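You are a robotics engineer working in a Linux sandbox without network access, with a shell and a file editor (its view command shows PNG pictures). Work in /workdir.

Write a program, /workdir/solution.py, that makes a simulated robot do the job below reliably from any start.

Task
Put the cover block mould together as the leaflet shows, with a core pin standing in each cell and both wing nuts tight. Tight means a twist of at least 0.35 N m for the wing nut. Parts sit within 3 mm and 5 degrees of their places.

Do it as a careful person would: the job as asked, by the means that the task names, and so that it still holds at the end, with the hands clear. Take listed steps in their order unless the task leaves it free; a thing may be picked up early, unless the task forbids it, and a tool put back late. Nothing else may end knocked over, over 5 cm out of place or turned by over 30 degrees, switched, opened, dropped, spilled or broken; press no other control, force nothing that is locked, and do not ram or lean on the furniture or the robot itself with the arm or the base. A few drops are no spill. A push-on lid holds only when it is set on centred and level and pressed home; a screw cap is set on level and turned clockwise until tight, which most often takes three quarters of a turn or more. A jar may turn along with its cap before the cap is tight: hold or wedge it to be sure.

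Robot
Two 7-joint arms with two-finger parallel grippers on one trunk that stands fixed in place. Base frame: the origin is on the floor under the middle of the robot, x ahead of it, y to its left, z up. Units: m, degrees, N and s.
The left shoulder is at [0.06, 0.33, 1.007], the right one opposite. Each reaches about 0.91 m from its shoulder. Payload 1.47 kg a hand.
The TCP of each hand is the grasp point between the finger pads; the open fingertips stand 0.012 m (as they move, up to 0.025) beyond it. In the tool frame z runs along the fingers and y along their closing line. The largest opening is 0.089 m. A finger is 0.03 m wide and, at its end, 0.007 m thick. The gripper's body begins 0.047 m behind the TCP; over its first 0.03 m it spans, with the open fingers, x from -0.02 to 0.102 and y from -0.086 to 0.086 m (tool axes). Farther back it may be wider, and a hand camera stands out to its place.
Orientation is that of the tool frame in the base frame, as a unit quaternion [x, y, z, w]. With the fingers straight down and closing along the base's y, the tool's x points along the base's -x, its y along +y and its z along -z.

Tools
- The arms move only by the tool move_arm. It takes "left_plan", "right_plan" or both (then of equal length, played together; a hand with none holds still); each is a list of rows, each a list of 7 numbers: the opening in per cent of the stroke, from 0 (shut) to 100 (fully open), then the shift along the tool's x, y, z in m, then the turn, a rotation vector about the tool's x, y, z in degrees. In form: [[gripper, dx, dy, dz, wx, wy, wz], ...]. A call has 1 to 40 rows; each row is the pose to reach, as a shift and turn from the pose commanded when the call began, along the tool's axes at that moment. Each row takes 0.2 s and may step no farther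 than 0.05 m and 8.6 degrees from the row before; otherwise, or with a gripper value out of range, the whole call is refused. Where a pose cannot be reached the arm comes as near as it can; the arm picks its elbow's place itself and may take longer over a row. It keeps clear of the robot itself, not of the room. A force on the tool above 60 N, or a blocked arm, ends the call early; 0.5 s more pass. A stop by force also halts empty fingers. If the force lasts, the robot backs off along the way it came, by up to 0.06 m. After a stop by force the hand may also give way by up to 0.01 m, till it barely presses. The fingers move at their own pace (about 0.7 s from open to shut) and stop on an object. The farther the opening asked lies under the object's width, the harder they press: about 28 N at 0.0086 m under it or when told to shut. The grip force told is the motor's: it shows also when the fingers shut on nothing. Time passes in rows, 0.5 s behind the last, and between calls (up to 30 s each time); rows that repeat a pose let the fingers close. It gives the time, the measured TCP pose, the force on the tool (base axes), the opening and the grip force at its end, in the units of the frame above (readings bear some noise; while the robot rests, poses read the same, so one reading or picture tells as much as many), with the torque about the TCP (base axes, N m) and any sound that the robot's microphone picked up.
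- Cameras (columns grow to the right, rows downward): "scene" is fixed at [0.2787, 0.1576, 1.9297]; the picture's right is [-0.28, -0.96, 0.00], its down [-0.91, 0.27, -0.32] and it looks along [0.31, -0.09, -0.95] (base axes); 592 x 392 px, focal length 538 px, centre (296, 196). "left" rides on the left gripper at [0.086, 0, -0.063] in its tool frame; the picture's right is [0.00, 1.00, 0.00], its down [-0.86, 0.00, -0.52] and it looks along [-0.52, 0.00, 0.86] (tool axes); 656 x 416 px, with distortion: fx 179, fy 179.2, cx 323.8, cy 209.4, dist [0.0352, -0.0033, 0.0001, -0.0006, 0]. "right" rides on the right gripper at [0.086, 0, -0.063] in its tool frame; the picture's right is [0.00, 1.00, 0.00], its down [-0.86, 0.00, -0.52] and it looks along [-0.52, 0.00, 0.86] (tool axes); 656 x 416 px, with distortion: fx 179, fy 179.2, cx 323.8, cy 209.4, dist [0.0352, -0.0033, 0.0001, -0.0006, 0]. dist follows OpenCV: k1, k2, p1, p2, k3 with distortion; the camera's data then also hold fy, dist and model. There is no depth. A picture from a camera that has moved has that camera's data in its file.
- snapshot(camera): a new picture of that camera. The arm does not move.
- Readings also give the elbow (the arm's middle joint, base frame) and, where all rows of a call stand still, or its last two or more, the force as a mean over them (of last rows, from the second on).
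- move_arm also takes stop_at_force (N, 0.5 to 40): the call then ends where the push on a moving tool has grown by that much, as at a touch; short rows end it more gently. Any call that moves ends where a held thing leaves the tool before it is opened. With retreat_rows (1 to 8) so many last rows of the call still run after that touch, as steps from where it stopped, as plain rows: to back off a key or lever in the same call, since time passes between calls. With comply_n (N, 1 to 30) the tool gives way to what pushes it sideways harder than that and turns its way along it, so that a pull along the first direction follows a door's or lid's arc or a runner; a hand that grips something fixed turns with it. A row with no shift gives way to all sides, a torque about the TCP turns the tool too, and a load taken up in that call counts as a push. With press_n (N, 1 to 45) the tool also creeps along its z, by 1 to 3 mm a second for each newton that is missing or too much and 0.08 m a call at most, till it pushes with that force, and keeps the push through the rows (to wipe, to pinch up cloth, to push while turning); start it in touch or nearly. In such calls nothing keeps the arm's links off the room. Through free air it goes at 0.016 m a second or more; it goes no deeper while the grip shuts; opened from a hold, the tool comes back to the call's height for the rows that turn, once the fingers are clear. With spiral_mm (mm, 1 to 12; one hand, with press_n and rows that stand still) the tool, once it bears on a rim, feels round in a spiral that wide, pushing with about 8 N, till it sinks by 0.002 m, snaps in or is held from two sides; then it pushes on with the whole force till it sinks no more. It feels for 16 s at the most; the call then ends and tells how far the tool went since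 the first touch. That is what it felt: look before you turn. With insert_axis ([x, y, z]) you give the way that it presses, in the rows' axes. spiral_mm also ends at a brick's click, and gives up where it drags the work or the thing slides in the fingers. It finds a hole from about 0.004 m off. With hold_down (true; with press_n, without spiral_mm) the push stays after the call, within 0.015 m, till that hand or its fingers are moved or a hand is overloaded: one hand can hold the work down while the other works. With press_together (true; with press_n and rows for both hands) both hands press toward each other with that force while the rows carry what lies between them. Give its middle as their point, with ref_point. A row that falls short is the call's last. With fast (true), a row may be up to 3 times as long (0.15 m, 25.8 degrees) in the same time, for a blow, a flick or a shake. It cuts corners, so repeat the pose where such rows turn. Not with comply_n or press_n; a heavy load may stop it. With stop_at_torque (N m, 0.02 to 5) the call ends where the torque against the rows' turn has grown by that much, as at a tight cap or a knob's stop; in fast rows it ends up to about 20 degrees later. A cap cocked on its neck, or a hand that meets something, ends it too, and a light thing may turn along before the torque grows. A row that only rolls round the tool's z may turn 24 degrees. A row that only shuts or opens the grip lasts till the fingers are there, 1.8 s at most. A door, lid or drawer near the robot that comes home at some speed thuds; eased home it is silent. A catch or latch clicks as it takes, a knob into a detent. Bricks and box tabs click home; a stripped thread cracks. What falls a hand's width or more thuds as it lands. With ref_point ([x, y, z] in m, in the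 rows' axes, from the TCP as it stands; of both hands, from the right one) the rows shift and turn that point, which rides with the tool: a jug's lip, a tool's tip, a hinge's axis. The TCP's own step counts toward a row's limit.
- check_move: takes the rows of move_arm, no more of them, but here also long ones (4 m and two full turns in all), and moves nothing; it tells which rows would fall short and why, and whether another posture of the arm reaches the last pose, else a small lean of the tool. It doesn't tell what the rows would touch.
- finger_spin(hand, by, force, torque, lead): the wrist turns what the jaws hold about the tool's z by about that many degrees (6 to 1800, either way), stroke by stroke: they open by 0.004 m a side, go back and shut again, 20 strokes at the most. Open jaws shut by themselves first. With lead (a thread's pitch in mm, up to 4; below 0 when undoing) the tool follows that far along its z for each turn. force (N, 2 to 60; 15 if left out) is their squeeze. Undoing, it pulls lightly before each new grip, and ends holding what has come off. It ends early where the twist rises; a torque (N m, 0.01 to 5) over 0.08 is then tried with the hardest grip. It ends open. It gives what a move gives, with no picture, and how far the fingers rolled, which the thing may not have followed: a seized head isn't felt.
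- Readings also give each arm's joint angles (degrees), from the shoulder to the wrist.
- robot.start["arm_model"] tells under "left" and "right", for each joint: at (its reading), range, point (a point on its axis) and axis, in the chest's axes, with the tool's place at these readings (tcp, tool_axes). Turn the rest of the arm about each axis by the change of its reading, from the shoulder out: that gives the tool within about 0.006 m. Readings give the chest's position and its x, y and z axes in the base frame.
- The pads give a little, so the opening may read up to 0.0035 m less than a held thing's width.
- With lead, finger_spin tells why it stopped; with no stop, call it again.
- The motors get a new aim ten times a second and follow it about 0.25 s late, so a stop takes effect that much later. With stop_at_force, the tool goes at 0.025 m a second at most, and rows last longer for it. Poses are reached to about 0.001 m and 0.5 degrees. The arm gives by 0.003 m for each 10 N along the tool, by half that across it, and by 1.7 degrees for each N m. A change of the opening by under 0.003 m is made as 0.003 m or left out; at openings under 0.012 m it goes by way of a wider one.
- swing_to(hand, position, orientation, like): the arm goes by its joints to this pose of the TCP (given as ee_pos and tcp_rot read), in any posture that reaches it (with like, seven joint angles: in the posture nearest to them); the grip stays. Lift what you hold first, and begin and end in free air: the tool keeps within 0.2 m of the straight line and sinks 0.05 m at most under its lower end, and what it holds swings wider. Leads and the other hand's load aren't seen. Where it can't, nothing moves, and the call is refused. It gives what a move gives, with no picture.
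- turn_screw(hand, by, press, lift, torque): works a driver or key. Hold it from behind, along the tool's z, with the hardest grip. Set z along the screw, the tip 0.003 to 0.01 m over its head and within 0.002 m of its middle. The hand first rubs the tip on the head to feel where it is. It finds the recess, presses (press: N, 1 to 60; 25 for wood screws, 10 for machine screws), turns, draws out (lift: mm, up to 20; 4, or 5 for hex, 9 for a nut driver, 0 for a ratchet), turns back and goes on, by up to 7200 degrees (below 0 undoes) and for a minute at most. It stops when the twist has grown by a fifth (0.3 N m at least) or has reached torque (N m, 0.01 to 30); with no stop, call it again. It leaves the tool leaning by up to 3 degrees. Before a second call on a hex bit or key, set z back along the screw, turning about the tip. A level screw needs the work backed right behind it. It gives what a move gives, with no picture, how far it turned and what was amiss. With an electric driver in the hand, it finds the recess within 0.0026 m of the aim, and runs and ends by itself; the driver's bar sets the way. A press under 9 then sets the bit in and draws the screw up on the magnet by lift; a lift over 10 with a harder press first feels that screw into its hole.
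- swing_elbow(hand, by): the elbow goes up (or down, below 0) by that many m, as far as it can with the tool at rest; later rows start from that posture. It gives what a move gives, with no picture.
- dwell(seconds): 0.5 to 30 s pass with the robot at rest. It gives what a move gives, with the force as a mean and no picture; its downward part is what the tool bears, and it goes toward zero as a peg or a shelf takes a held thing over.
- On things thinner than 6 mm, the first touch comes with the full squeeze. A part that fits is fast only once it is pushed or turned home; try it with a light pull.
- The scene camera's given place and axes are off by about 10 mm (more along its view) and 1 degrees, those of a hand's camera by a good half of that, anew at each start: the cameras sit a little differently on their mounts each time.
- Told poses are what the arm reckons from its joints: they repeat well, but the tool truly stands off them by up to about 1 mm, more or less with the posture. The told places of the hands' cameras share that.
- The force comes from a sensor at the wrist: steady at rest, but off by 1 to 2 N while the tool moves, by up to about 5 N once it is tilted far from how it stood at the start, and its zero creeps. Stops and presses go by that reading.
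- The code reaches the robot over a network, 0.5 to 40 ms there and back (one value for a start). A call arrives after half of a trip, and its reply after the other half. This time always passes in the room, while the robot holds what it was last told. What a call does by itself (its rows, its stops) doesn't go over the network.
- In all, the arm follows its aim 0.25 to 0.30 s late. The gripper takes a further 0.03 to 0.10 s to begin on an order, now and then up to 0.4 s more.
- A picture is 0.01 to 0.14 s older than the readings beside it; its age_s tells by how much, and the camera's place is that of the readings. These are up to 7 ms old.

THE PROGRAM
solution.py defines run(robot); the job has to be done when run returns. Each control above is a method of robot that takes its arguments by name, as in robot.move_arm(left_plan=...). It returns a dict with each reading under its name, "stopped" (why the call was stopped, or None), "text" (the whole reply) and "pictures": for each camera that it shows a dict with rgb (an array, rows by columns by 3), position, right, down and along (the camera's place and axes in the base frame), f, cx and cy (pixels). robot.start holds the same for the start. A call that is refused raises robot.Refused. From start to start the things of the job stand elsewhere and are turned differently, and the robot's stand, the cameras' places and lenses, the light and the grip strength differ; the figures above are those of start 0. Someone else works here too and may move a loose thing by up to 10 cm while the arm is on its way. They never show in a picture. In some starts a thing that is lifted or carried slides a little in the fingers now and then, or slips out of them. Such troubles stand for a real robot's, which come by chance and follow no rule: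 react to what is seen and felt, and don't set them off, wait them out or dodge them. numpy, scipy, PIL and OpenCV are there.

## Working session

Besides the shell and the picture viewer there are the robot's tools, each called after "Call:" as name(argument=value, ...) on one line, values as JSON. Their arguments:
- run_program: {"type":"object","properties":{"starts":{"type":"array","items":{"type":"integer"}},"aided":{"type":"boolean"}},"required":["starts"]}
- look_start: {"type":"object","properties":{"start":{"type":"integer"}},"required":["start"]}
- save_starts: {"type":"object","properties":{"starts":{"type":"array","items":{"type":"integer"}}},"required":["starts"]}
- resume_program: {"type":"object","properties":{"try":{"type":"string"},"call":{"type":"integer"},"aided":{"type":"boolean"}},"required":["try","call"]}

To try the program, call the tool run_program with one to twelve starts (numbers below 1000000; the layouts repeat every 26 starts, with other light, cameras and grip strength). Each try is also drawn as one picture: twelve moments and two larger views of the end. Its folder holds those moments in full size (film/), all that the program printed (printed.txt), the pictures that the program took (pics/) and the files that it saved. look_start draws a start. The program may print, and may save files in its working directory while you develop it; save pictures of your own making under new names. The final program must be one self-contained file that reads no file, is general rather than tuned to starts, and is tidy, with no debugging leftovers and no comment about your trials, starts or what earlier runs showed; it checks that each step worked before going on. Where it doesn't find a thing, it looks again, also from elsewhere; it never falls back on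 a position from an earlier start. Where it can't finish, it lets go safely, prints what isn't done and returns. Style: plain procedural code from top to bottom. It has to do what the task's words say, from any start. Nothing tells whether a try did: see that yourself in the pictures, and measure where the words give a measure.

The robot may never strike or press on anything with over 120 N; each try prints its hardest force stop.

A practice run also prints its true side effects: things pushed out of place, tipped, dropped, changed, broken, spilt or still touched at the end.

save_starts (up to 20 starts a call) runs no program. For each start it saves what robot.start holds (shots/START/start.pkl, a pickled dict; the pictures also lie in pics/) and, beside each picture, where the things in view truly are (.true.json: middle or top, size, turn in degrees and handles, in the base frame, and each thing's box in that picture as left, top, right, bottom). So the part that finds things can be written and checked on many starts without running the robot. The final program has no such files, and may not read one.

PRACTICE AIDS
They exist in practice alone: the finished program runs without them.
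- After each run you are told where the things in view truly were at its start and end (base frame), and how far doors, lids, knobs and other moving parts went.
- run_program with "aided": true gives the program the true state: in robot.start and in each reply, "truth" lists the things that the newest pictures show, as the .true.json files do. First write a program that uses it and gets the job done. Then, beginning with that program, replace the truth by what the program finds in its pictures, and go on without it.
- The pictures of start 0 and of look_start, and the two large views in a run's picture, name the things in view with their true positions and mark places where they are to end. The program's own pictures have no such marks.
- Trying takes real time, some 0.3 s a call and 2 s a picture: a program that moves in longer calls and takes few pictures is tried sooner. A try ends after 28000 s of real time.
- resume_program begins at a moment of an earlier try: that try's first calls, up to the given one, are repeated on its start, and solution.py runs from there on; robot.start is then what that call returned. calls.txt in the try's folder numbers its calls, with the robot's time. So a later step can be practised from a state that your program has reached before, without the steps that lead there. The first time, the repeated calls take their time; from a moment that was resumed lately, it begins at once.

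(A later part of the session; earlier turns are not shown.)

```bash
cd /workdir && cat src/p1_shapes.py src/p2_vision.py
```

```text
"""Puts the cover block mould together: sides, dividers, end blocks, wing nuts, core pins.

Things are found by colour and outline in the hand cameras, which are first calibrated on the
mould's base plate. Poses are 4 x 4 matrices in the base frame, in metres and degrees.
"""
from functools import cache
from itertools import islice, product

import cv2
import numpy as np
from scipy.ndimage import gaussian_filter
from scipy.optimize import linear_sum_assignment
from scipy.spatial import ConvexHull
from scipy.spatial.transform import Rotation

HANDS = ("left", "right")
MIRROR = {"left": 1, "right": -1}
UP = np.array([0.0, 0.0, 1.0])

# The robot.
SHOULDER = {"left": np.array([0.06, 0.33, 1.007]), "right": np.array([0.06, -0.33, 1.007])}
UPPER_ARM, FOREARM = 0.2977, 0.3512
ELBOW_OFFSET, ELBOW_STRAIGHT = 10.2, 22.9
WRIST_BEHIND, WRIST_ASIDE = 0.247, 0.076
STRETCH_RANGE = (0.25, 0.644)
ROLL_LIMIT, LEAN_LIMIT = 160.0, 62.0
STROKE = 0.0887
CAMERA_AT = np.array([0.086, 0.0, -0.063])
CLEAR_SIGHT = np.array([-0.34, 0.0, 0.94])

# The mould's proportions in millimetres; its true size is measured.
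PLATE_THICKNESS = 16.0
CELL_PITCH = 56.0
STUD_X, STUD_HEIGHT = 103.0, 62.0
THREAD_PITCH = 1.5
RACK_FLOOR, RACK_SLOT_X = 6.0, 25.0
BLOCK_HEIGHT = 49.6
PIN_DEPTH = 12.0

# The leaflet's steps in order: each part's places on the plate as (x, y, z, heading).
PLACES = {
    "side": [(0, 36, 0, 180), (0, -36, 0, 0)],
    "divider": [(-CELL_PITCH / 2, 0, 0, 0), (CELL_PITCH / 2, 0, 0, 0)],
    "block": [(-STUD_X, 0, 0, 0), (STUD_X, 0, 0, 0)],
    "nut": [(-STUD_X, 0, BLOCK_HEIGHT, 0), (STUD_X, 0, BLOCK_HEIGHT, 0)],
    "pin": [(-CELL_PITCH, 0, -PIN_DEPTH, 0), (0, 0, -PIN_DEPTH, 0), (CELL_PITCH, 0, -PIN_DEPTH, 0)],
}
# How far above its place a part first meets the mould, and the turn after which it looks the same.
ENTRY = {"side": 12.0, "divider": 40.0, "block": STUD_HEIGHT, "nut": STUD_HEIGHT - BLOCK_HEIGHT, "pin": PIN_DEPTH}
SYMMETRY = {"side": 360, "divider": 180, "block": 180, "nut": 180, "pin": 30}

# Where a part can be held: the turn that puts the closing line (y) across it, the width between
# the pads, the point held, and how far the fingertips reach beyond that point.
ACROSS_X, ACROSS_Y, ACROSS_Z = (0, 0, 90), (0, 0, 0), (90, 0, 0)
WING_SPAN, HUB_WIDTH, PIN_HEAD = 50.6, 22.0, (0, 0, 66)
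HOLDS = {
    "side": [(ACROSS_Y, 22, (0, 0, 26), 12), (ACROSS_Z, 40, (0, 0, 20), 8)],
    "divider": [(ACROSS_X, 6, (0, 0, 50), 9), (ACROSS_Y, 26, (0, 0, 52), 7), (ACROSS_Y, 56.8, (0, 0, 28), 7)],
    "block": [(ACROSS_X, 44, (0, y, 35), 12) for y in (0, -18, 18)]
             + [(across, width, (x, 0, z), 9) for x in (-12, 12)
                for across, width, z in ((ACROSS_Y, 49, 15), (ACROSS_Z, BLOCK_HEIGHT, BLOCK_HEIGHT / 2))],
    "nut": [(ACROSS_X, WING_SPAN, (0, 0, 17), 10), (ACROSS_Y, 4.2, (-19, 0, 20), 5), (ACROSS_Y, 4.2, (19, 0, 20), 5)],
    "pin": [((0, 0, heading), 18, PIN_HEAD, 9) for heading in range(0, 180, 30)],
}
# The turns in which a part lies still when it has fallen over, those nearest to being stood up first.
FALLEN = {"side": [(90, 0, 0), (-90, 0, 0)], "divider": [(0, 90, 0), (90, 0, 0)], "pin": [(0, 85, 0)],
          "block": [(59, 0, 0), (0, 90, 0), (180, 0, 0)], "nut": [(90, 0, 0), (123, 0, 0)]}
# Tilts at which a part can be let go, each with the turn in which it then comes to rest.
UPRIGHT = (0, 0, 0)
SETTLES = {"block": [((0, 25, 0), UPRIGHT), ((22, 0, 0), UPRIGHT), ((78, 0, 0), (59, 0, 0))],
           "nut": [((30, 0, 0), UPRIGHT)], "side": [((0, 90, 0), (0, 90, 0)), ((0, -90, 0), (0, -90, 0))]}

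COLOURS = {"slab": "green", "side": "grey", "divider": "dark", "divider pair": "dark", "block": "blue",
           "nut": "brass", "pin": "red", "cube": "grey", "leaflet": "grey", "leaflet foot": "white"}
# The share of their outline by which things with faint edges are believed.
LEAST_OUTLINE = {"pin": 0.3, "nut": 0.4, "cube": 0.36}

HOVER = 0.06
OVER_MOULD = 0.095
SNUG_TWIST, TIGHT_TWIST = 0.2, 0.55
TWIST_ROLL, HALF_TURN = 135.0, 179.0
SPARE_TRIES = 12

# Half the length and width of the bench top round the plate. Walls stand behind it and to its right.
BENCH = np.array([0.60, 0.42])

# What is known so far: the robot's last reply, the calibration, the shapes and the things.
world = {}


# ---------------------------------------------------------------- poses

def frame(position=(0, 0, 0), turn=(0, 0, 0)):
    pose = np.eye(4)
    pose[:3, :3] = cv2.Rodrigues(np.radians(np.asarray(turn, float)))[0]
    pose[:3, 3] = position
    return pose


def apply(pose, points):
    return np.asarray(points) @ pose[:3, :3].T + pose[:3, 3]


def inverse(pose):
    return np.linalg.inv(pose)


def turn_of(pose):
    return Rotation.from_matrix(pose[:3, :3]).as_rotvec(degrees=True)


def moved(pose, shift=(0, 0, 0), turn=(0, 0, 0)):
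    """The pose turned about its own origin and shifted, both along the base's axes."""
    result = frame(turn=turn) @ pose
    result[:3, 3] = pose[:3, 3] + shift
    return result


def raised(pose, height):
    return moved(pose, height * UP)


def backed(pose, distance):
    """A pose of the tool, drawn back along its fingers."""
    return pose @ frame((0, 0, -distance))


def enlarged(growth):
    return np.diag([1 + growth, 1 + growth, 1 + growth, 1])


def bearing(vector):
    return np.degrees(np.arctan2(vector[1], vector[0]))


def angle_between(a, b):
    return np.degrees(np.arctan2(np.linalg.norm(np.cross(a, b)), np.dot(a, b)))


def is_alike(pose, other):
    return np.linalg.norm((pose - other)[:3, 3]) < 0.012 and np.linalg.norm(pose - other) < 0.3


def wrap(angle):
    return (angle + 180.0) % 360.0 - 180.0


def unit(vectors):
    return vectors / np.maximum(np.linalg.norm(vectors, axis=-1, keepdims=True), 1e-12)


def mm(length):
    """A length of the mould's proportions at its measured size, in metres."""
    return np.asarray(length, float) * 0.001 * world["scale"]


# ---------------------------------------------------------------- shapes

def box(x0, x1, y0, y1, z0, z1):
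    return np.array([[x, y, z] for x in (x0, x1) for y in (y0, y1) for z in (z0, z1)], float)


def ring(x, y, z, radius, corners=16):
    angle = np.arange(corners) * 2 * np.pi / corners
    return np.column_stack([x + radius * np.cos(angle), y + radius * np.sin(angle), np.full(corners, z)])


def lathe(x, y, profile):
    return np.vstack([ring(x, y, z, radius) for radius, z in profile])


def mirrored(half_thickness, outline):
    """A solid that is symmetric in x and y, from one half of its outline in (y, z)."""
    return np.array([[x, side * y, z] for x in (-half_thickness, half_thickness)
                     for side in (-1, 1) for y, z in outline], float)


def hull_planes(corners):
    planes = ConvexHull(corners).equations
    return planes[np.unique(planes.round(5), axis=0, return_index=True)[1]]


def make_shape(solids, marks=(), spacing=0.003):
    """A shape of convex solids, with points along their edges and along outlines on top faces.

    Each row of "edges" holds a point, the edge's direction and the normals of its two faces.
    """
    planes = [hull_planes(solid) for solid in solids]
    lines = [(a, b, UP, UP) for mark in marks for a, b in zip(mark, np.roll(mark, 1, axis=0))]
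    for solid in solids:
        hull = ConvexHull(solid)
        normals = hull.equations[:, :3]
        for face, neighbours in enumerate(hull.neighbors):
            for opposite, other in enumerate(neighbours):
                if other > face and normals[face] @ normals[other] < 0.9999:
                    a, b = solid[np.delete(hull.simplices[face], opposite)]
                    lines.append((a, b, normals[face], normals[other]))
    edges = []
    for a, b, first, second in lines:
        count = max(1, round(np.linalg.norm(b - a) / spacing))
        edges += [(a + (b - a) * (k + 0.5) / count, unit(b - a), first, second) for k in range(count)]
    edges = np.array(edges)
    buried = np.zeros(len(edges), bool)
    for face, other in ((2, 3), (3, 2)):
        beside = edges[:, 0] + 0.0003 * edges[:, face] - 0.0001 * edges[:, other]
        for plane in planes:
            buried |= (beside @ plane[:, :3].T + plane[:, 3]).max(axis=1) < 0
    corners = np.vstack(solids)
    return {"solids": solids, "planes": planes, "edges": edges[~buried], "corners": corners,
            "points": np.vstack([corners, edges[:, 0]]), "half": np.ptp(corners, axis=0) / 2,
            "inner": np.vstack([(solid + solid.mean(axis=0)) / 2 for solid in solids]),
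            "middle": (corners.min(axis=0) + corners.max(axis=0)) / 2,
            "core": max(solids, key=lambda solid: ConvexHull(solid).volume).mean(axis=0),
            "radius": np.linalg.norm(np.ptp(corners, axis=0)) / 2}


def build_shapes():
    """Each thing stands upright on the origin of its frame; the plate's origin is in its top."""
    wing = [(9, 2.7), (13.2, 2.7), (21.3, 10), (25, 15), (25, 19.4), (22.5, 24.5), (16.3, 24.5), (9, 11.9)]
    tab = mirrored(3, [(13, 40), (13, 57), (10, 60)])
    slab = box(-150, 150, -70, 70, -PLATE_THICKNESS, 0)
    designs = {
        "slab": ([slab], [], 8),
        "plate": ([slab] + [lathe(x, 0, [(5, 0), (5, STUD_HEIGHT)]) for x in (-STUD_X, STUD_X)]
                  + [lathe(x, y, [(4, 0), (4, 11)]) for x in (-CELL_PITCH, CELL_PITCH) for y in (-38, 38)],
                  [[(-55, -67, 0), (55, -67, 0), (55, -53, 0), (-55, -53, 0)]], 6),
        "side": ([box(-125, 125, -11, 7, 0, 40)]
                 + [box(a, b, 7, 11, 0, 40) for a, b in ((-125, -32), (-24, 24), (32, 125))],
                 [ring(x, -2, 40, 5.5) for x in (-CELL_PITCH, CELL_PITCH)], 4),
        "divider": ([mirrored(3, [(25.5, 0), (28.4, 3), (28.4, 40)]), tab], [], 2),
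        "block": ([mirrored(22, [(20.5, 0), (24.5, 4), (24.5, 39.5)]), box(-22, 22, -46, 46, 39.5, 49.6)],
                  [ring(0, 0, 49.6, 6.2)], 3),
        "nut": ([lathe(0, 0, [(11.8, 0), (9.7, 12)])]
                + [[(side * x, y, z) for x, z in wing for y in (-2.1, 2.1)] for side in (-1, 1)],
                [ring(0, 0, 12, 5.3)], 2),
        "pin": ([lathe(0, 0, [(2.8, 0), (4, 2), (4, 56)]), lathe(0, 0, [(9, 56), (9, 74.5), (7.5, 76)])], [], 3),
        "divider pair": ([solid + [x, 0, RACK_FLOOR] for x in (-RACK_SLOT_X, RACK_SLOT_X)
                          for solid in (mirrored(3, [(28.4, 14), (28.4, 40)]), tab)], [], 2),
        "divider rack": ([box(a, b, -35, 35, 0, 20) for a, b in ((-46, -29), (-21, 21), (29, 46))], [], 10),
        "pin rack": ([box(-72, 72, -18, 18, 0, 28)], [], 10),
        "cube": ([box(-25, 25, -25, 25, 0, 40)], [], 10),
        "leaflet foot": ([box(-210, 210, -12, 12, 0, 4)], [], 50),
        "leaflet sheet": ([[(x, y, z) for x in (-210, 210) for y, z in ((-96, 0), (45, 265), (-94, 0))]], [], 10),
        "leaflet": ([[(x, y, z) for x in (-210, 210) for y, z in ((-96, 0), (45, 265), (96, 0))]], [], 10),
    }
    world["shapes"] = {kind: make_shape([mm(s) for s in solids], [mm(m) for m in marks], 0.001 * spacing)
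                       for kind, (solids, marks, spacing) in designs.items()}
    right, back = BENCH + 0.04
    world["shapes"]["walls"] = make_shape([box(right, 1, -1, 1, 0, 1), box(-1, 1, back, 1, 0, 1)], spacing=1)
    world["shapes"]["bench"] = make_shape([box(-1, 1, -1, 1, -1, 0)], spacing=2)


def distance_to(shape, points):
    """How far points lie outside a shape; negative within it."""
    return np.min([(points @ planes[:, :3].T + planes[:, 3]).max(axis=-1) for planes in shape["planes"]], axis=0)


def fingertip(gap):
    """How far the fingertips stand beyond the TCP; they swing on links as they close."""
    return np.sqrt(0.055 ** 2 - (gap / 2 - 0.0089) ** 2) - 0.030


def gripper_solids(gap):
    """Fingers, knuckles, links and palm in the tool frame."""
    pad, tip = gap / 2, fingertip(gap)
    finger = [box(-0.015, 0.015, pad, pad + 0.007, tip - 0.018, tip),
              box(-0.016, 0.016, pad, pad + 0.012, tip - 0.042, tip - 0.018),
              np.vstack([box(-0.016, 0.016, pad, pad + 0.020, tip - 0.045, tip - 0.038),
                         box(-0.008, 0.008, pad, pad + 0.036, tip - 0.070, tip - 0.052),
                         box(-0.008, 0.008, 0.012, 0.060 + 0.6 * pad, -0.085, -0.070),
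                         box(-0.018, 0.018, 0.011, 0.030, -0.085, -0.070)])]
    return finger + [solid * [1, -1, 1] for solid in finger] + [box(-0.022, 0.022, -0.045, 0.045, -0.085, -0.047)]


@cache
def hand_shape(gap_mm):
    """The gripper with its body, the wrist and the camera on its stalk."""
    body = lathe(0, 0, [(0.034, -0.07), (0.045, -0.12), (0.055, -0.30)])
    camera = box(0.068, 0.104, -0.018, 0.018, -0.082, -0.045)
    stalk = np.vstack([camera, box(0.03, 0.05, -0.01, 0.01, -0.17, -0.14)])
    return make_shape(gripper_solids(0.001 * gap_mm) + [body, stalk], spacing=0.008)

# ---------------------------------------------------------------- cameras

def smoothed(image, sigma=0.6):
    return cv2.GaussianBlur(np.float32(image), (0, 0), sigma)


def log_colours(view):
    return np.log(smoothed(view["rgb"]) + 6.0)


def make_view(picture, hand, reply):
    axes = np.column_stack([picture["right"], picture["down"], picture["along"]])
    opponent = np.array([[0.33, 0.33, 0.33], [0.9, -0.9, 0.0], [0.5, 0.5, -1.0]], np.float32)
    view = {"hand": hand, "rgb": picture["rgb"], "size": np.array(picture["rgb"].shape[1::-1]),
            "told": frame(picture["position"], Rotation.from_matrix(axes).as_rotvec(degrees=True)),
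            "focal": np.array([picture["f"], picture.get("fy", picture["f"])]),
            "centre": np.array([picture["cx"], picture["cy"]]) - 0.5,
            "dist": picture.get("dist", np.zeros(5)),
            "contrast": smoothed(picture["rgb"]) @ opponent.T, "gripper": []}
    if hand in HANDS:
        view["gripper"] = [apply(tool_pose(hand, reply), solid)
                           for solid in gripper_solids(reply[hand + "_finger_gap"])]
    return view


def look(hand):
    return make_view(world["robot"].snapshot(camera=hand)["pictures"][hand], hand, world["reply"])


def camera_pose(view):
    return moved(view["told"], world["offset"][view["hand"]]) @ world["mount"][view["hand"]]


def project(view, points):
    """Pixels of points that are given in the camera's frame."""
    flat = points[..., :2] / np.maximum(points[..., 2:], 1e-3)
    x, y = flat[..., 0], flat[..., 1]
    k1, k2, p1, p2 = view["dist"][:4]
    r2 = np.minimum(x * x + y * y, 7.0)
    radial = 1 + k1 * r2 + k2 * r2 * r2 + 2 * np.clip(p1 * y + p2 * x, -0.01, 0.01)
    return np.stack([x * radial + p2 * r2, y * radial + p1 * r2], axis=-1) * view["focal"] + view["centre"]


def pixels_of(view, points):
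    return project(view, apply(inverse(camera_pose(view)), points))


def in_picture(view, pixels, border=3):
    return ((pixels >= border) & (pixels <= view["size"] - 1 - border)).all(axis=-1)


def sample(image, pixels):
    count = pixels.size // 2
    rows = np.resize(np.clip(pixels, -9, 9999).astype(np.float32), (count // 256 + 1, 256, 2))
< truncated lines 337-561 >
...it may belong to a thing that is known already."""
    alike = [apply(thing["pose"], world["shapes"][thing["kind"]]["points"])
             for thing in others if thing["kind"] == "leaflet" or COLOURS.get(thing["kind"]) == COLOURS[kind]]
    return likeness(view, kind) * np.float32(1 - 0.75 * silhouette(view, alike))


def plate_green(view):
    pixels = pixels_of(view, apply(world["plate"]["pose"], grid((0.1, 0.04), 0.005)))
    return np.percentile(sample(greenness(view), pixels), 60)


def plate_outline(view):
    """The view with nothing in it but the filled outline of the largest patch that is as green as the plate."""
    green = smoothed(greenness(view), 1.0) > 0.6 * plate_green(view)
    mask = cv2.morphologyEx(np.uint8(green), cv2.MORPH_OPEN, np.ones((3, 3)))
    patches = cv2.findContours(mask, cv2.RETR_EXTERNAL, cv2.CHAIN_APPROX_SIMPLE)[0]
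    filled = np.zeros_like(mask)
    if patches:
        cv2.fillConvexPoly(filled, cv2.convexHull(max(patches, key=cv2.contourArea)), 100)
    return dict(view, contrast=smoothed(filled, 1.0)[..., None])


def colour_only(view, kind):
    """The view with nothing in it but the kind's colour, and without print or other fine detail."""
    image = cv2.morphologyEx(likeness(view, kind), cv2.MORPH_CLOSE, np.ones((5, 5)))
    return dict(view, contrast=smoothed(104 * image, 1.0)[..., None])


def likeness_at(views, images, points, others):
    """What the views that show the points say of their colour; near and steep views count most."""
    flat = points.reshape(-1, 3)
    total, weights = np.zeros(len(flat)), np.full(len(flat), 0.05)
    for view, image in zip(views, images):
        seen = np.linalg.norm(flat - view["told"][:3, 3], axis=1) < 0.004 * view["focal"][0]
        seen[seen] = unobstructed(view, flat[seen], others)
        rays = flat[seen] - view["told"][:3, 3]
        weight = view["focal"][0] / 179 * np.abs(rays[:, 2]) / np.linalg.norm(rays, axis=1) ** 3
        total[seen] += weight * sample(image, pixels_of(view, flat[seen]))
        weights[seen] += weight
    return np.float32(total / weights).reshape(points.shape[:-1])


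def search(kind, views, centre, extent, rests, others, cell=0.003, sweep=180):
    """Yields (score, pose), best first, of where the shape is full of its colour and has none round it.

    The rests are the ways in which it may stand on the centre's frame; headings up to sweep are tried.
    """
    shape = world["shapes"][kind]
    images = [unexplained(view, kind, others) for view in views]
    screens = [thing for thing in others if thing["kind"] == "leaflet"]
    places = grid(extent, cell)
    best, choice, poses = np.zeros(places.shape[:2]), np.zeros(places.shape[:2], int), []
    for rest in rests:
        corners = apply(rest, shape["corners"])
        radius = np.linalg.norm(corners[:, :2], axis=1).max()
        heights = corners[:, 2].min() + np.ptp(corners[:, 2]) * np.array([0.3, 0.8, 0.97])
        layers = [likeness_at(views, images, apply(centre, places + z * UP), screens) for z in heights]
        window = np.array([grid([radius + 4 * cell] * 2, cell, z) for z in heights])
        for heading in np.arange(-sweep, sweep, np.clip(round(140 * cell / radius), 4, 15)):
            pose = frame(turn=heading * UP) @ rest
            outside = distance_to(shape, apply(inverse(pose), window)) / cell
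            inner, outer = ramp(-outside, -0.3, 0.1), (outside > 0.5) & (outside < 4)
            kernels = np.float32(inner / inner.sum() - outer / outer.sum())
            score = sum(cv2.filter2D(layer, -1, kernel, borderType=cv2.BORDER_REPLICATE)
                        for layer, kernel in zip(layers, kernels))
            choice[score > best] = len(poses)
            best = np.maximum(best, score)
            poses.append(pose)
    peaks = np.argwhere((best == cv2.dilate(best, np.ones((7, 7)))) & (best > 0.08))
    for row, column in sorted(peaks, key=lambda peak: -best[tuple(peak)])[:15]:
        yield best[row, column], centre @ frame(places[row, column]) @ poses[choice[row, column]]


def colour_volume(kind, views, cells, others):
    """How well the views that show a cell of space agree that it has the kind's colour."""
    colours = np.array([sample(unexplained(view, kind, others), pixels_of(view, cells)) for view in views])
    likely = colours.sum(axis=0) > 0.3 * len(views)
    seen = np.array([unobstructed(view, cells[likely], others) for view in views])
    volume = np.zeros(likely.shape, np.float32)
    volume[likely] = ((seen * colours[:, likely]).sum(axis=0) / np.maximum(seen.sum(axis=0), 2.5)) ** 2
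    return gaussian_filter(np.pad(volume[2:-2, 2:-2, 2:-2], 2), 0.6)


def search_tumbled(kind, views, centre, others, count=600, cell=0.003):
    """Poses in any turn round a point, best first, in which the shape is full of its colour and has none round it."""
    shape, random = world["shapes"][kind], np.random.default_rng(0)
    corner = np.append(centre[:2] - 0.21, world["bench"][2, 3] - 1.5 * cell)
    cells = corner + cell * np.moveaxis(np.indices((140, 140, 45)), 0, -1)
    volume = colour_volume(kind, views, cells, others)
    probes = shape["middle"] + random.uniform(-1, 1, (2000, 3)) * (shape["half"] + 0.01)
    outside = distance_to({"planes": shape["planes"][kind == "pin":]}, probes)
    inner, outer = probes[outside < 0][:80], probes[(outside > 0.003) & (outside < 0.01)][:80]
    probes = np.vstack([inner, outer]) - shape["core"]

    chance = gaussian_filter(volume, 2).ravel().astype(float) ** 2 + 1e-12
    places = random.choice(cells.reshape(-1, 3), count, p=chance / chance.sum())
    turns, scores = Rotation.from_quat(random.normal(size=(count, 4))).as_matrix(), np.full(count, -1.0)
    for stride in np.geomspace(1, 0.08, 150):
        new_places = places + random.normal(0, 0.012 * stride, (count, 3))
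        new_turns = Rotation.from_rotvec(random.normal(0, 0.4 * stride * (kind != "pin"), (count, 3))).as_matrix() @ turns
        index = np.rint((probes @ new_turns.transpose(0, 2, 1) + new_places[:, None] - corner) / cell).astype(int)
        colours = volume.ravel()[np.ravel_multi_index(index.transpose(2, 0, 1), volume.shape, mode="clip")]
        new_scores = colours[:, :len(inner)].mean(axis=1) - 0.7 * colours[:, len(inner):].mean(axis=1)
        better = new_scores > scores
        places[better], turns[better], scores[better] = new_places[better], new_turns[better], new_scores[better]
    return [frame(places[k], turn_of(turns[k])) @ frame(-shape["core"]) for k in np.argsort(-scores) if scores[k] > 0.1]


def grooves_seen(pose, views, others):
    """How plainly a side's grooves and bores show dark where this pose has them."""
    hollows = [(28, 11, z) for z in range(8, 36, 4)] + 2 * [(28, 9, 40), (56, -5, 40)]
    hollows = np.vstack([hollows, np.multiply(hollows, [-1, 1, 1])])
    points = mm([hollows, hollows + [10, 0, 0], hollows - [10, 0, 0]])
    total = 0.0
    for view in views:
        sight = apply(inverse(pose), view["told"][:3, 3]) - points[0]
        facing = np.where(hollows[:, 2] == 40, sight[:, 2], sight[:, 1]) / np.linalg.norm(sight, axis=1) ** 2
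        hollow, *flanks = sample(log_colours(view), pixels_of(view, apply(pose, points))).mean(axis=-1)
        darker = np.clip(np.minimum(*flanks) - hollow, -0.1, 0.4) - 0.1
        total += (darker * np.maximum(facing - 0.7, 0))[unobstructed(view, apply(pose, points[0]), others)].sum()
    return total


def flipped(pose, axis):
    """A side's pose after a half turn about one of its own axes."""
    middle = world["shapes"]["side"]["middle"]
    return pose @ frame(middle, 180 * np.eye(3)[axis]) @ frame(-middle)


def grooved_way_round(pose, views, others):
    """Of the poses that give a side this outline, the one that has the grooves where they are seen."""
    options = [option for option in [pose] + [flipped(pose, axis) for axis in range(3)] if option[2, 2] > -0.5]
    return max(options, key=lambda option: grooves_seen(option, views, others))


def clearance(shape, pose, things, enough=0.03):
    """The least distance between a shape and the things, up to what is enough."""
    least = enough
    for thing in things:
        other = world["shapes"].get(thing["kind"]) or hand_shape(round(1000 * STROKE))
        relative = inverse(thing["pose"]) @ pose
        for a, b, between in ((shape, other, relative), (other, shape, inverse(relative))):
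            if np.linalg.norm(apply(between, a["middle"]) - b["middle"]) < a["radius"] + b["radius"] + enough:
                points = apply(between, a["points"])
                points = points[(np.abs(points - b["middle"]) < b["half"] + max(least, 0)).all(axis=1)]
                least = distance_to(b, points).min(initial=least)
    return least


def overlaps(shape, pose, things):
    """Whether much of the shape lies within one of the things, other than in the slots of a rack."""
    points = apply(pose, shape["inner"])
    return any(np.mean(distance_to(world["shapes"][thing["kind"]], apply(inverse(thing["pose"]), points)) < 0) > 0.2
               for thing in things if not (thing["kind"].endswith("rack") and pose[2, 2] > 0.98))


def over_bench(pose):
    return (np.abs((inverse(world["bench"]) @ pose)[:2, 3]) < BENCH).all()


def best_views(views, point, count=8):
    showing = [view for view in views if unobstructed(view, point[None], [])[0]]
    return sorted(showing, key=lambda view: np.linalg.norm(view["told"][:3, 3] - point))[:count]


def detect(kind, views, centre, extent, rests, others):
    """The things of a kind that both colour and outline show, the most convincing first."""
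    shape, found, things = world["shapes"][kind], [], []
    for score, rough in search(kind, views, centre, extent, rests, others):
        if score < 0.15 or overlaps(shape, rough, others):
            continue
        near = best_views(views, apply(rough, shape["middle"]))
        for shift in [np.zeros(3), *ring(0, 0, 0, 0.008, 4), *ring(0, 0, 0, 0.016, 6 * (score > 0.25))]:
            pose, support = fit_pose(kind, moved(rough, shift), near, others, (0.004, 0.004, 0.0003), (0, 0, 6))
            if support > LEAST_OUTLINE.get(kind, 0.48) and score * support > 0.13 and over_bench(pose):
                found.append((score * support ** 2, pose))
            if support > 0.6:
                break
    for _, pose in sorted(found, key=lambda entry: -entry[0]):
        free = clearance(shape, pose, things) > -0.001 and clearance(shape, pose, [world["plate"]]) > -0.004
        if free and not overlaps(shape, pose, things + others):
            things.append({"kind": kind, "pose": grooved_way_round(pose, views, others) if kind == "side" else pose})
    return things


def sheet_seen(pose, views):
    """The share of the leaflet's upper edges that the views show; a side before it looks too much like its foot."""
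    return fit_pose("leaflet sheet", pose, views, [bench_top(0.01)], (0, 0, 0), (0, 0, 0), reaches=[2])[1]


def fit_leaflet(pose, views, growth):
    for pictures, reaches in (([colour_only(view, "leaflet") for view in views], (14, 10, 6)), (views, (6, 4, 2))):
        pose = fit_pose("leaflet", pose, pictures, [], (0.02, 0.01, 0), (0, 0, 3), growth, reaches)[0]
    return pose


def detect_leaflet(views):
    found = []
    feet = search("leaflet foot", views, world["bench"] @ frame((0, 0.2, 0)), (0.35, 0.13), [np.eye(4)], [], 0.005, 32)
    for (score, foot), behind in product(feet, (84, 135)):
        pose = fit_leaflet(foot @ frame(mm((0, behind, 0))), views, 0.05)
        found.append((score * sheet_seen(pose, views) ** 2, {"kind": "leaflet", "pose": pose}))
    return [thing for quality, thing in sorted(found, key=lambda entry: -entry[0])[:1] if quality > 0.02]


def follow_leaflet(leaflet, views):
    """Takes note if a falling part has pushed the leaflet's stand back."""
    pushed = [fit_leaflet(leaflet["pose"] @ frame((0, back, 0)), views, 0) for back in (0, 0.025, 0.05, 0.075)]
    pose = max(pushed, key=lambda pose: sheet_seen(pose, views))
    log("   leaflet", sheet_seen(leaflet["pose"], views), sheet_seen(pose, views), (inverse(leaflet["pose"]) @ pose)[:2, 3].round(3))  # dev
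    if sheet_seen(pose, views) > max(sheet_seen(leaflet["pose"], views) + 0.2, 0.48):
        if (inverse(leaflet["pose"]) @ pose)[1, 3] > 0.008:
            leaflet["pose"] = pose


def colour_share(kind, pose, views, others):
    """How much of what the views show of a pose has the kind's colour."""
    points = apply(pose, world["shapes"][kind]["inner"])
    colours = np.concatenate([sample(likeness(view, kind), pixels_of(view, points))[unobstructed(view, points, others)]
                              for view in views])
    return colours.sum() / max(len(colours), 1)


def detect_tumbled(kind, guesses, views, others):
    """The poses in any turn to which the outline leads from the guesses, if the part can lie there.

    A stud or a dowel may stick in a part, and a pin may stick in the plate.
    """
    shape, plate = world["shapes"][kind], world["plate"]
    ground = [thing for thing in others if thing is not plate] + [bench_top()]
    if kind != "pin":
        ground.append(dict(plate, kind="slab"))
    tried, found = [], []
    for guess in guesses:
        corners = apply(guess, shape["corners"][::3])
        if len(tried) < 150 and all(distance_to(shape, apply(back, corners)).max() > 0.004 for back in tried):
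            if clearance(shape, guess, ground, 0) > -0.006:
                tried.append(inverse(guess))
                found.append(fit_pose(kind, guess, views, others, [0.004] * 3, [10] * 3, reaches=(7, 4, 2)))
    poses = [fit_pose(kind, rough, views, others, [0.004] * 3, [10] * 3, reaches=(8, 5, 3, 2, 2))[0]
             for rough, _ in sorted(found, key=lambda entry: -entry[1])[:15]]
    return [pose for pose in poses
            if clearance(shape, pose, ground) > -0.003 and clearance(shape, pose, ground + [plate]) < 0.003]


def conviction(kind, pose, views, others):
    """How well outline and colour bear out a pose, from 0 to 1."""
    support = fit_pose(kind, pose, views, others, (0, 0, 0), (0, 0, 0), reaches=[2])[1]
    return support * np.sqrt(min(2 * colour_share(kind, pose, views, others), 1))


def recognise(part, guesses, views, shift, turn, axes=np.eye(3)):
    """The part's pose near one of the guesses, of which the first is the likeliest; None if the views show none."""
    kind, others = part["kind"], things_but(part)
    best, most = None, 0.0
    for number, guess in enumerate(guesses):
        pose, support = fit_pose(kind, guess, views, others, shift, turn, reaches=(8, 5, 3, 2, 2), axes=axes)
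        colour = colour_share(kind, pose, views, others)
        merit = support - (0.35 if colour > 0.3 else 0.65) - 0.15 * (number > 0)
        if number == 0 or merit > most: log("   recognise", kind, number, support, colour, pose)  # dev
        if merit > most:
            best, most = pose, merit
        if most > 0.5:
            break
    return best
```

```bash
cd /workdir && sed -n 50,285p src/p2_vision.py
```

```text
    return ((pixels >= border) & (pixels <= view["size"] - 1 - border)).all(axis=-1)


def sample(image, pixels):
    count = pixels.size // 2
    rows = np.resize(np.clip(pixels, -9, 9999).astype(np.float32), (count // 256 + 1, 256, 2))
    values = cv2.remap(image, rows, None, cv2.INTER_LINEAR).reshape(-1, *image.shape[2:])
    return values[:count].reshape(pixels.shape[:-1] + image.shape[2:])


def hidden(points, eye, solids):
    """Which points the convex solids, given by their planes, hide from the eye."""
    result = np.zeros(len(points), bool)
    for planes in solids:
        at_point = points @ planes[:, :3].T + planes[:, 3] + 1e-5
        change = at_point - (planes[:, :3] @ eye + planes[:, 3])
        crossing = at_point / np.where(change == 0, 1e-12, change)
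        enter = np.where(change >= 0, crossing, 0).max(axis=1)
        leave = np.where(change < 0, crossing, 1).min(axis=1)
        result |= np.maximum(enter, 0) < np.minimum(leave, 1)
    return result


def silhouette(view, solids):
    """An image that is 1 where convex solids, given by points of the base frame, cover the view."""
    covered, back = np.zeros(view["size"][::-1], np.uint8), inverse(camera_pose(view))
    for solid in solids:
        points = apply(back, solid)
        if points[:, 2].max() > 0.01:
            outline = cv2.convexHull(np.int32(np.clip(project(view, points[points[:, 2] > 0]), -9999, 9999).round()))
            cv2.polylines(cv2.fillConvexPoly(covered, outline, 1), [outline], True, 1, 3)
    return covered


def unobstructed(view, points, things):
    """Which points of the base frame the view shows past the gripper and the given things."""
    eye = camera_pose(view)[:3, 3]
    pixels = pixels_of(view, points)
    clear = in_picture(view, pixels) & (sample(silhouette(view, view["gripper"]), pixels) == 0)
    rays = unit(points - eye)
    for thing in things:
        shape, back = world["shapes"][thing["kind"]], inverse(thing["pose"])
        near = clear & (np.linalg.norm(np.cross(rays, middle_of(thing) - eye), axis=1) < shape["radius"])
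        clear[near] = ~hidden(apply(back, points[near]), apply(back, eye), shape["planes"])
    return clear


def middle_of(thing):
    return apply(thing["pose"], world["shapes"][thing["kind"]]["middle"])


def bench_top(height=0.0):
    return {"kind": "bench", "pose": raised(world["bench"], height)}


def things_but(*excluded):
    return [thing for thing in world["things"]
            if thing["pose"] is not None and not any(thing is other for other in excluded)]


# ---------------------------------------------------------------- fitting outlines

def match_edges(view, shape, in_camera, others, reach):
    """Looks up to reach pixels across each visible edge of the shape for an edge in the picture."""
    points, along, first, second = shape["edges"].transpose(1, 0, 2)
    eye = inverse(in_camera)[:3, 3]
    sight = unit(eye - points)
    facing = np.sort([(first * sight).sum(axis=1), (second * sight).sum(axis=1)], axis=0)
    bend = (first * second).sum(axis=1)
    outline = (facing[0] <= 0) & (facing[1] > 0)
    keep = outline | ((facing[0] > 0.25) & ((bend < 0.5) | (bend > 0.99999)))
    keep[keep] = ~hidden(points[keep], eye, shape["planes"])
    keep[keep] = unobstructed(view, apply(camera_pose(view) @ in_camera, points[keep]), others)
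    if keep.sum() < 4:
        return None
    points = points[keep]
    pixels = project(view, apply(in_camera, points))
    tangent = unit(project(view, apply(in_camera, points + 1e-4 * along[keep])) - pixels)
    normal = tangent[:, ::-1] * [1, -1]
    steps = np.arange(-reach - 1.5, reach + 1.6, 0.5)
    across = pixels[:, None] + steps[:, None] * normal[:, None]
    profile = np.mean([sample(view["contrast"], across + k * tangent[:, None]) for k in (-1, 0, 1)], axis=0)
    slope = np.linalg.norm(profile[:, 3:] - profile[:, :-3], axis=2)
    inside = in_picture(view, across, 1)
    slope *= inside[:, 3:] & inside[:, :-3]
    before, here, after = slope[:, :-2], slope[:, 1:-1], slope[:, 2:]
    offsets = steps[1:-4] + 0.75
    merit = np.sqrt(here) * np.exp(-0.7 * (offsets / reach) ** 2) * ((here >= before) & (here > after))
    best = np.arange(len(points)), merit.argmax(axis=1)
    curve = np.minimum(before[best] - 2 * here[best] + after[best], -1e-6)
    offset = offsets[best[1]] + np.clip(0.25 * (before[best] - after[best]) / curve, -0.25, 0.25)
    strength = here[best] * (merit[best] > 0)
    return {"view": view, "points": points, "normal": normal, "target": pixels + offset[:, None] * normal,
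            "weight": strength ** 2 / (strength ** 2 + 6.0 ** 2), "outline": outline[keep]}


def fit_edges(kind, views, place, spread, others, reaches):
    """Adjusts parameters until the shape's edges lie on those of the pictures.

    place(parameters, view) is the shape's pose in that camera, and spread is how far each
    parameter is expected to lie from zero. Also returns the share of the outline that was found.
    """
    spread = np.asarray(spread, float)
    x = np.zeros(len(spread))
    for reach in reaches:
        matches = [match_edges(view, world["shapes"][kind], place(x * spread, view), others, reach)
                   for view in views]
        matches = [match for match in matches if match]
        if not matches:
            return x * spread, 0.0
        strength = np.concatenate([match["weight"] for match in matches])
        error = edge_errors(matches, place, x * spread)
        slopes = np.column_stack([(edge_errors(matches, place, (x + 0.01 * step) * spread) - error) / 0.01
                                  for step in np.eye(len(x))])
        change = np.zeros(len(x))
        for tolerance in np.array([1.0, 0.6, 0.4, 0.25, 0.25, 0.25]) * reach:
            weight = strength / (1 + ((error + slopes @ change) / tolerance) ** 2) / reach
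            weighted = slopes.T * weight
            change = np.linalg.solve(weighted @ slopes + np.eye(len(x)), -weighted @ error - x)
        x += change
    outline = np.concatenate([match["outline"] for match in matches])
    found = (np.abs(error + slopes @ change) < 0.9) & (strength > 0.4)
    return x * spread, (found & outline).sum() / max(outline.sum(), 12)


def edge_errors(matches, place, parameters):
    return np.concatenate([((project(m["view"], apply(place(parameters, m["view"]), m["points"])) - m["target"])
                            * m["normal"]).sum(axis=1) for m in matches])


def fit_pose(kind, pose, views, others, shift, turn, growth=0.0, reaches=(5, 3, 2, 2), axes=np.eye(3)):
    """Refines a pose, given its doubt along (m) and about (degrees) the axes, and in size."""
    middle = frame(world["shapes"][kind]["middle"])
    centred, back = pose @ middle, inverse(middle)

    def adjusted(x):
        return moved(centred, axes @ x[:3], axes @ x[3:6]) @ back @ enlarged(x[6])

    x, support = fit_edges(kind, views, lambda x, view: inverse(camera_pose(view)) @ adjusted(x),
                           [*shift, *turn, growth], others, reaches)
    return adjusted(x), support


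def calibrate(kind, views, reaches):
    """Fits the plate's pose and size, how the hand cameras sit on their mounts, and how far the arms disagree."""
    plate = world["plate"]

    def remount(x, hand):
        return frame(*x[8:].reshape(2, 2, 3)[HANDS.index(hand)])

    def place(x, view):
        camera = moved(camera_pose(view), MIRROR[view["hand"]] * x[5:8]) @ remount(x, view["hand"])
        return inverse(camera) @ moved(plate["pose"], x[:3], x[3] * UP) @ enlarged(x[4])

    spread = [0.02, 0.02, 0.02, 4.0, 0.06] + 3 * [0.0007] + 2 * [0.005, 0.005, 0.005, 0.6, 0.6, 0.6]
    x, support = fit_edges(kind, views, place, spread, things_but(plate), reaches)
    for hand in HANDS:
        world["mount"][hand] = world["mount"][hand] @ remount(x, hand)
        world["offset"][hand] = world["offset"][hand] + MIRROR[hand] * x[5:8]
    world["scale"] *= 1 + x[4]
    build_shapes()
    set_plate(moved(plate["pose"], x[:3], x[3] * UP))
    return support


def forget_calibration():
    """Starts from the robot's own figures. Until the plate is seen, the wall is taken to be near."""
    cameras = HANDS + ("scene",)
    world.update(scale=1.0, mount=dict.fromkeys(cameras, np.eye(4)), offset=dict.fromkeys(cameras, np.zeros(3)),
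                 green=0.35, bench=frame((0.65, 0.2, 0.74), (0, 0, -90)))
    world["plate"]["pose"] = None
    build_shapes()


def set_plate(pose):
    world["plate"]["pose"] = pose
    world["bench"] = raised(pose, -mm(PLATE_THICKNESS))


# ---------------------------------------------------------------- searching by colour

def grid(extent, cell, height=0.0):
    x, y = (cell * np.arange(-round(half / cell), round(half / cell) + 1) for half in extent)
    return np.stack(np.broadcast_arrays(x, y[:, None], height), axis=-1)


def ramp(values, low, high):
    return np.clip((values - low) / (high - low), 0, 1)


def against_wood(view):
    """The logarithms of red, green and blue, each relative to the bench's wood."""
    image = log_colours(view)
    if "wood" not in view:
        points = apply(world["bench"], grid(0.9 * BENCH, 0.015, 0.001)).reshape(-1, 3)
        points = points[unobstructed(view, points, things_but())]
        points = points[np.argsort(np.linalg.norm(points - view["told"][:3, 3], axis=1))[:1200]]
        colours = sample(image, pixels_of(view, points)) if len(points) > 30 else image[100]
        warm = np.argsort(colours[:, 0] - colours[:, 2])[len(colours) // 3:]
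        view["wood"] = np.median(colours[warm], axis=0)
    return (image - view["wood"]).transpose(2, 0, 1)


def greenness(view):
    r, g, b = against_wood(view)
    return (g - r + 0.3 * (g - b)) * ramp(g - b, -0.44, -0.32)


def colour_classes(view):
    r, g, b = against_wood(view)
    light = (r + g + b) / 3
    green = ramp(greenness(view) / world["green"], 0.5, 0.8)
    blue = ramp(b - r, 0.6, 0.9) * ramp(b - g, 0.25, 0.4)
    red = ramp(r - g, 0.35, 0.55)
    brass = ramp(g - b + 0.5 * (r - g), 0.2, 0.45) * ramp(r - g, -0.1, 0.0) * (1 - red)
    plain = (1 - green) * (1 - blue)
    grey = plain * ramp(b - r, 0.08, 0.26) * ramp(light, -1.1, -0.6)
    dark = plain * ramp(b - r, -0.15, 0.1) * ramp(-light, 0.4, 0.8)
    return {"green": green, "blue": blue, "red": red, "brass": brass,
            "grey": grey, "dark": dark, "white": grey * ramp(light, -0.6, 0.2)}


def likeness(view, kind):
    """How much each pixel has the colour of the kind."""
    if view.get("colour") != COLOURS[kind]:
        view["colour"], view["likeness"] = COLOURS[kind], np.float32(colour_classes(view)[COLOURS[kind]])
    return view["likeness"]


def unexplained(view, kind, others):
    """The kind's colour in a view, dimmed where it may belong to a thing that is known already."""
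    alike = [apply(thing["pose"], world["shapes"][thing["kind"]]["points"])
             for thing in others if thing["kind"] == "leaflet" or COLOURS.get(thing["kind"]) == COLOURS[kind]]
    return likeness(view, kind) * np.float32(1 - 0.75 * silhouette(view, alike))
```

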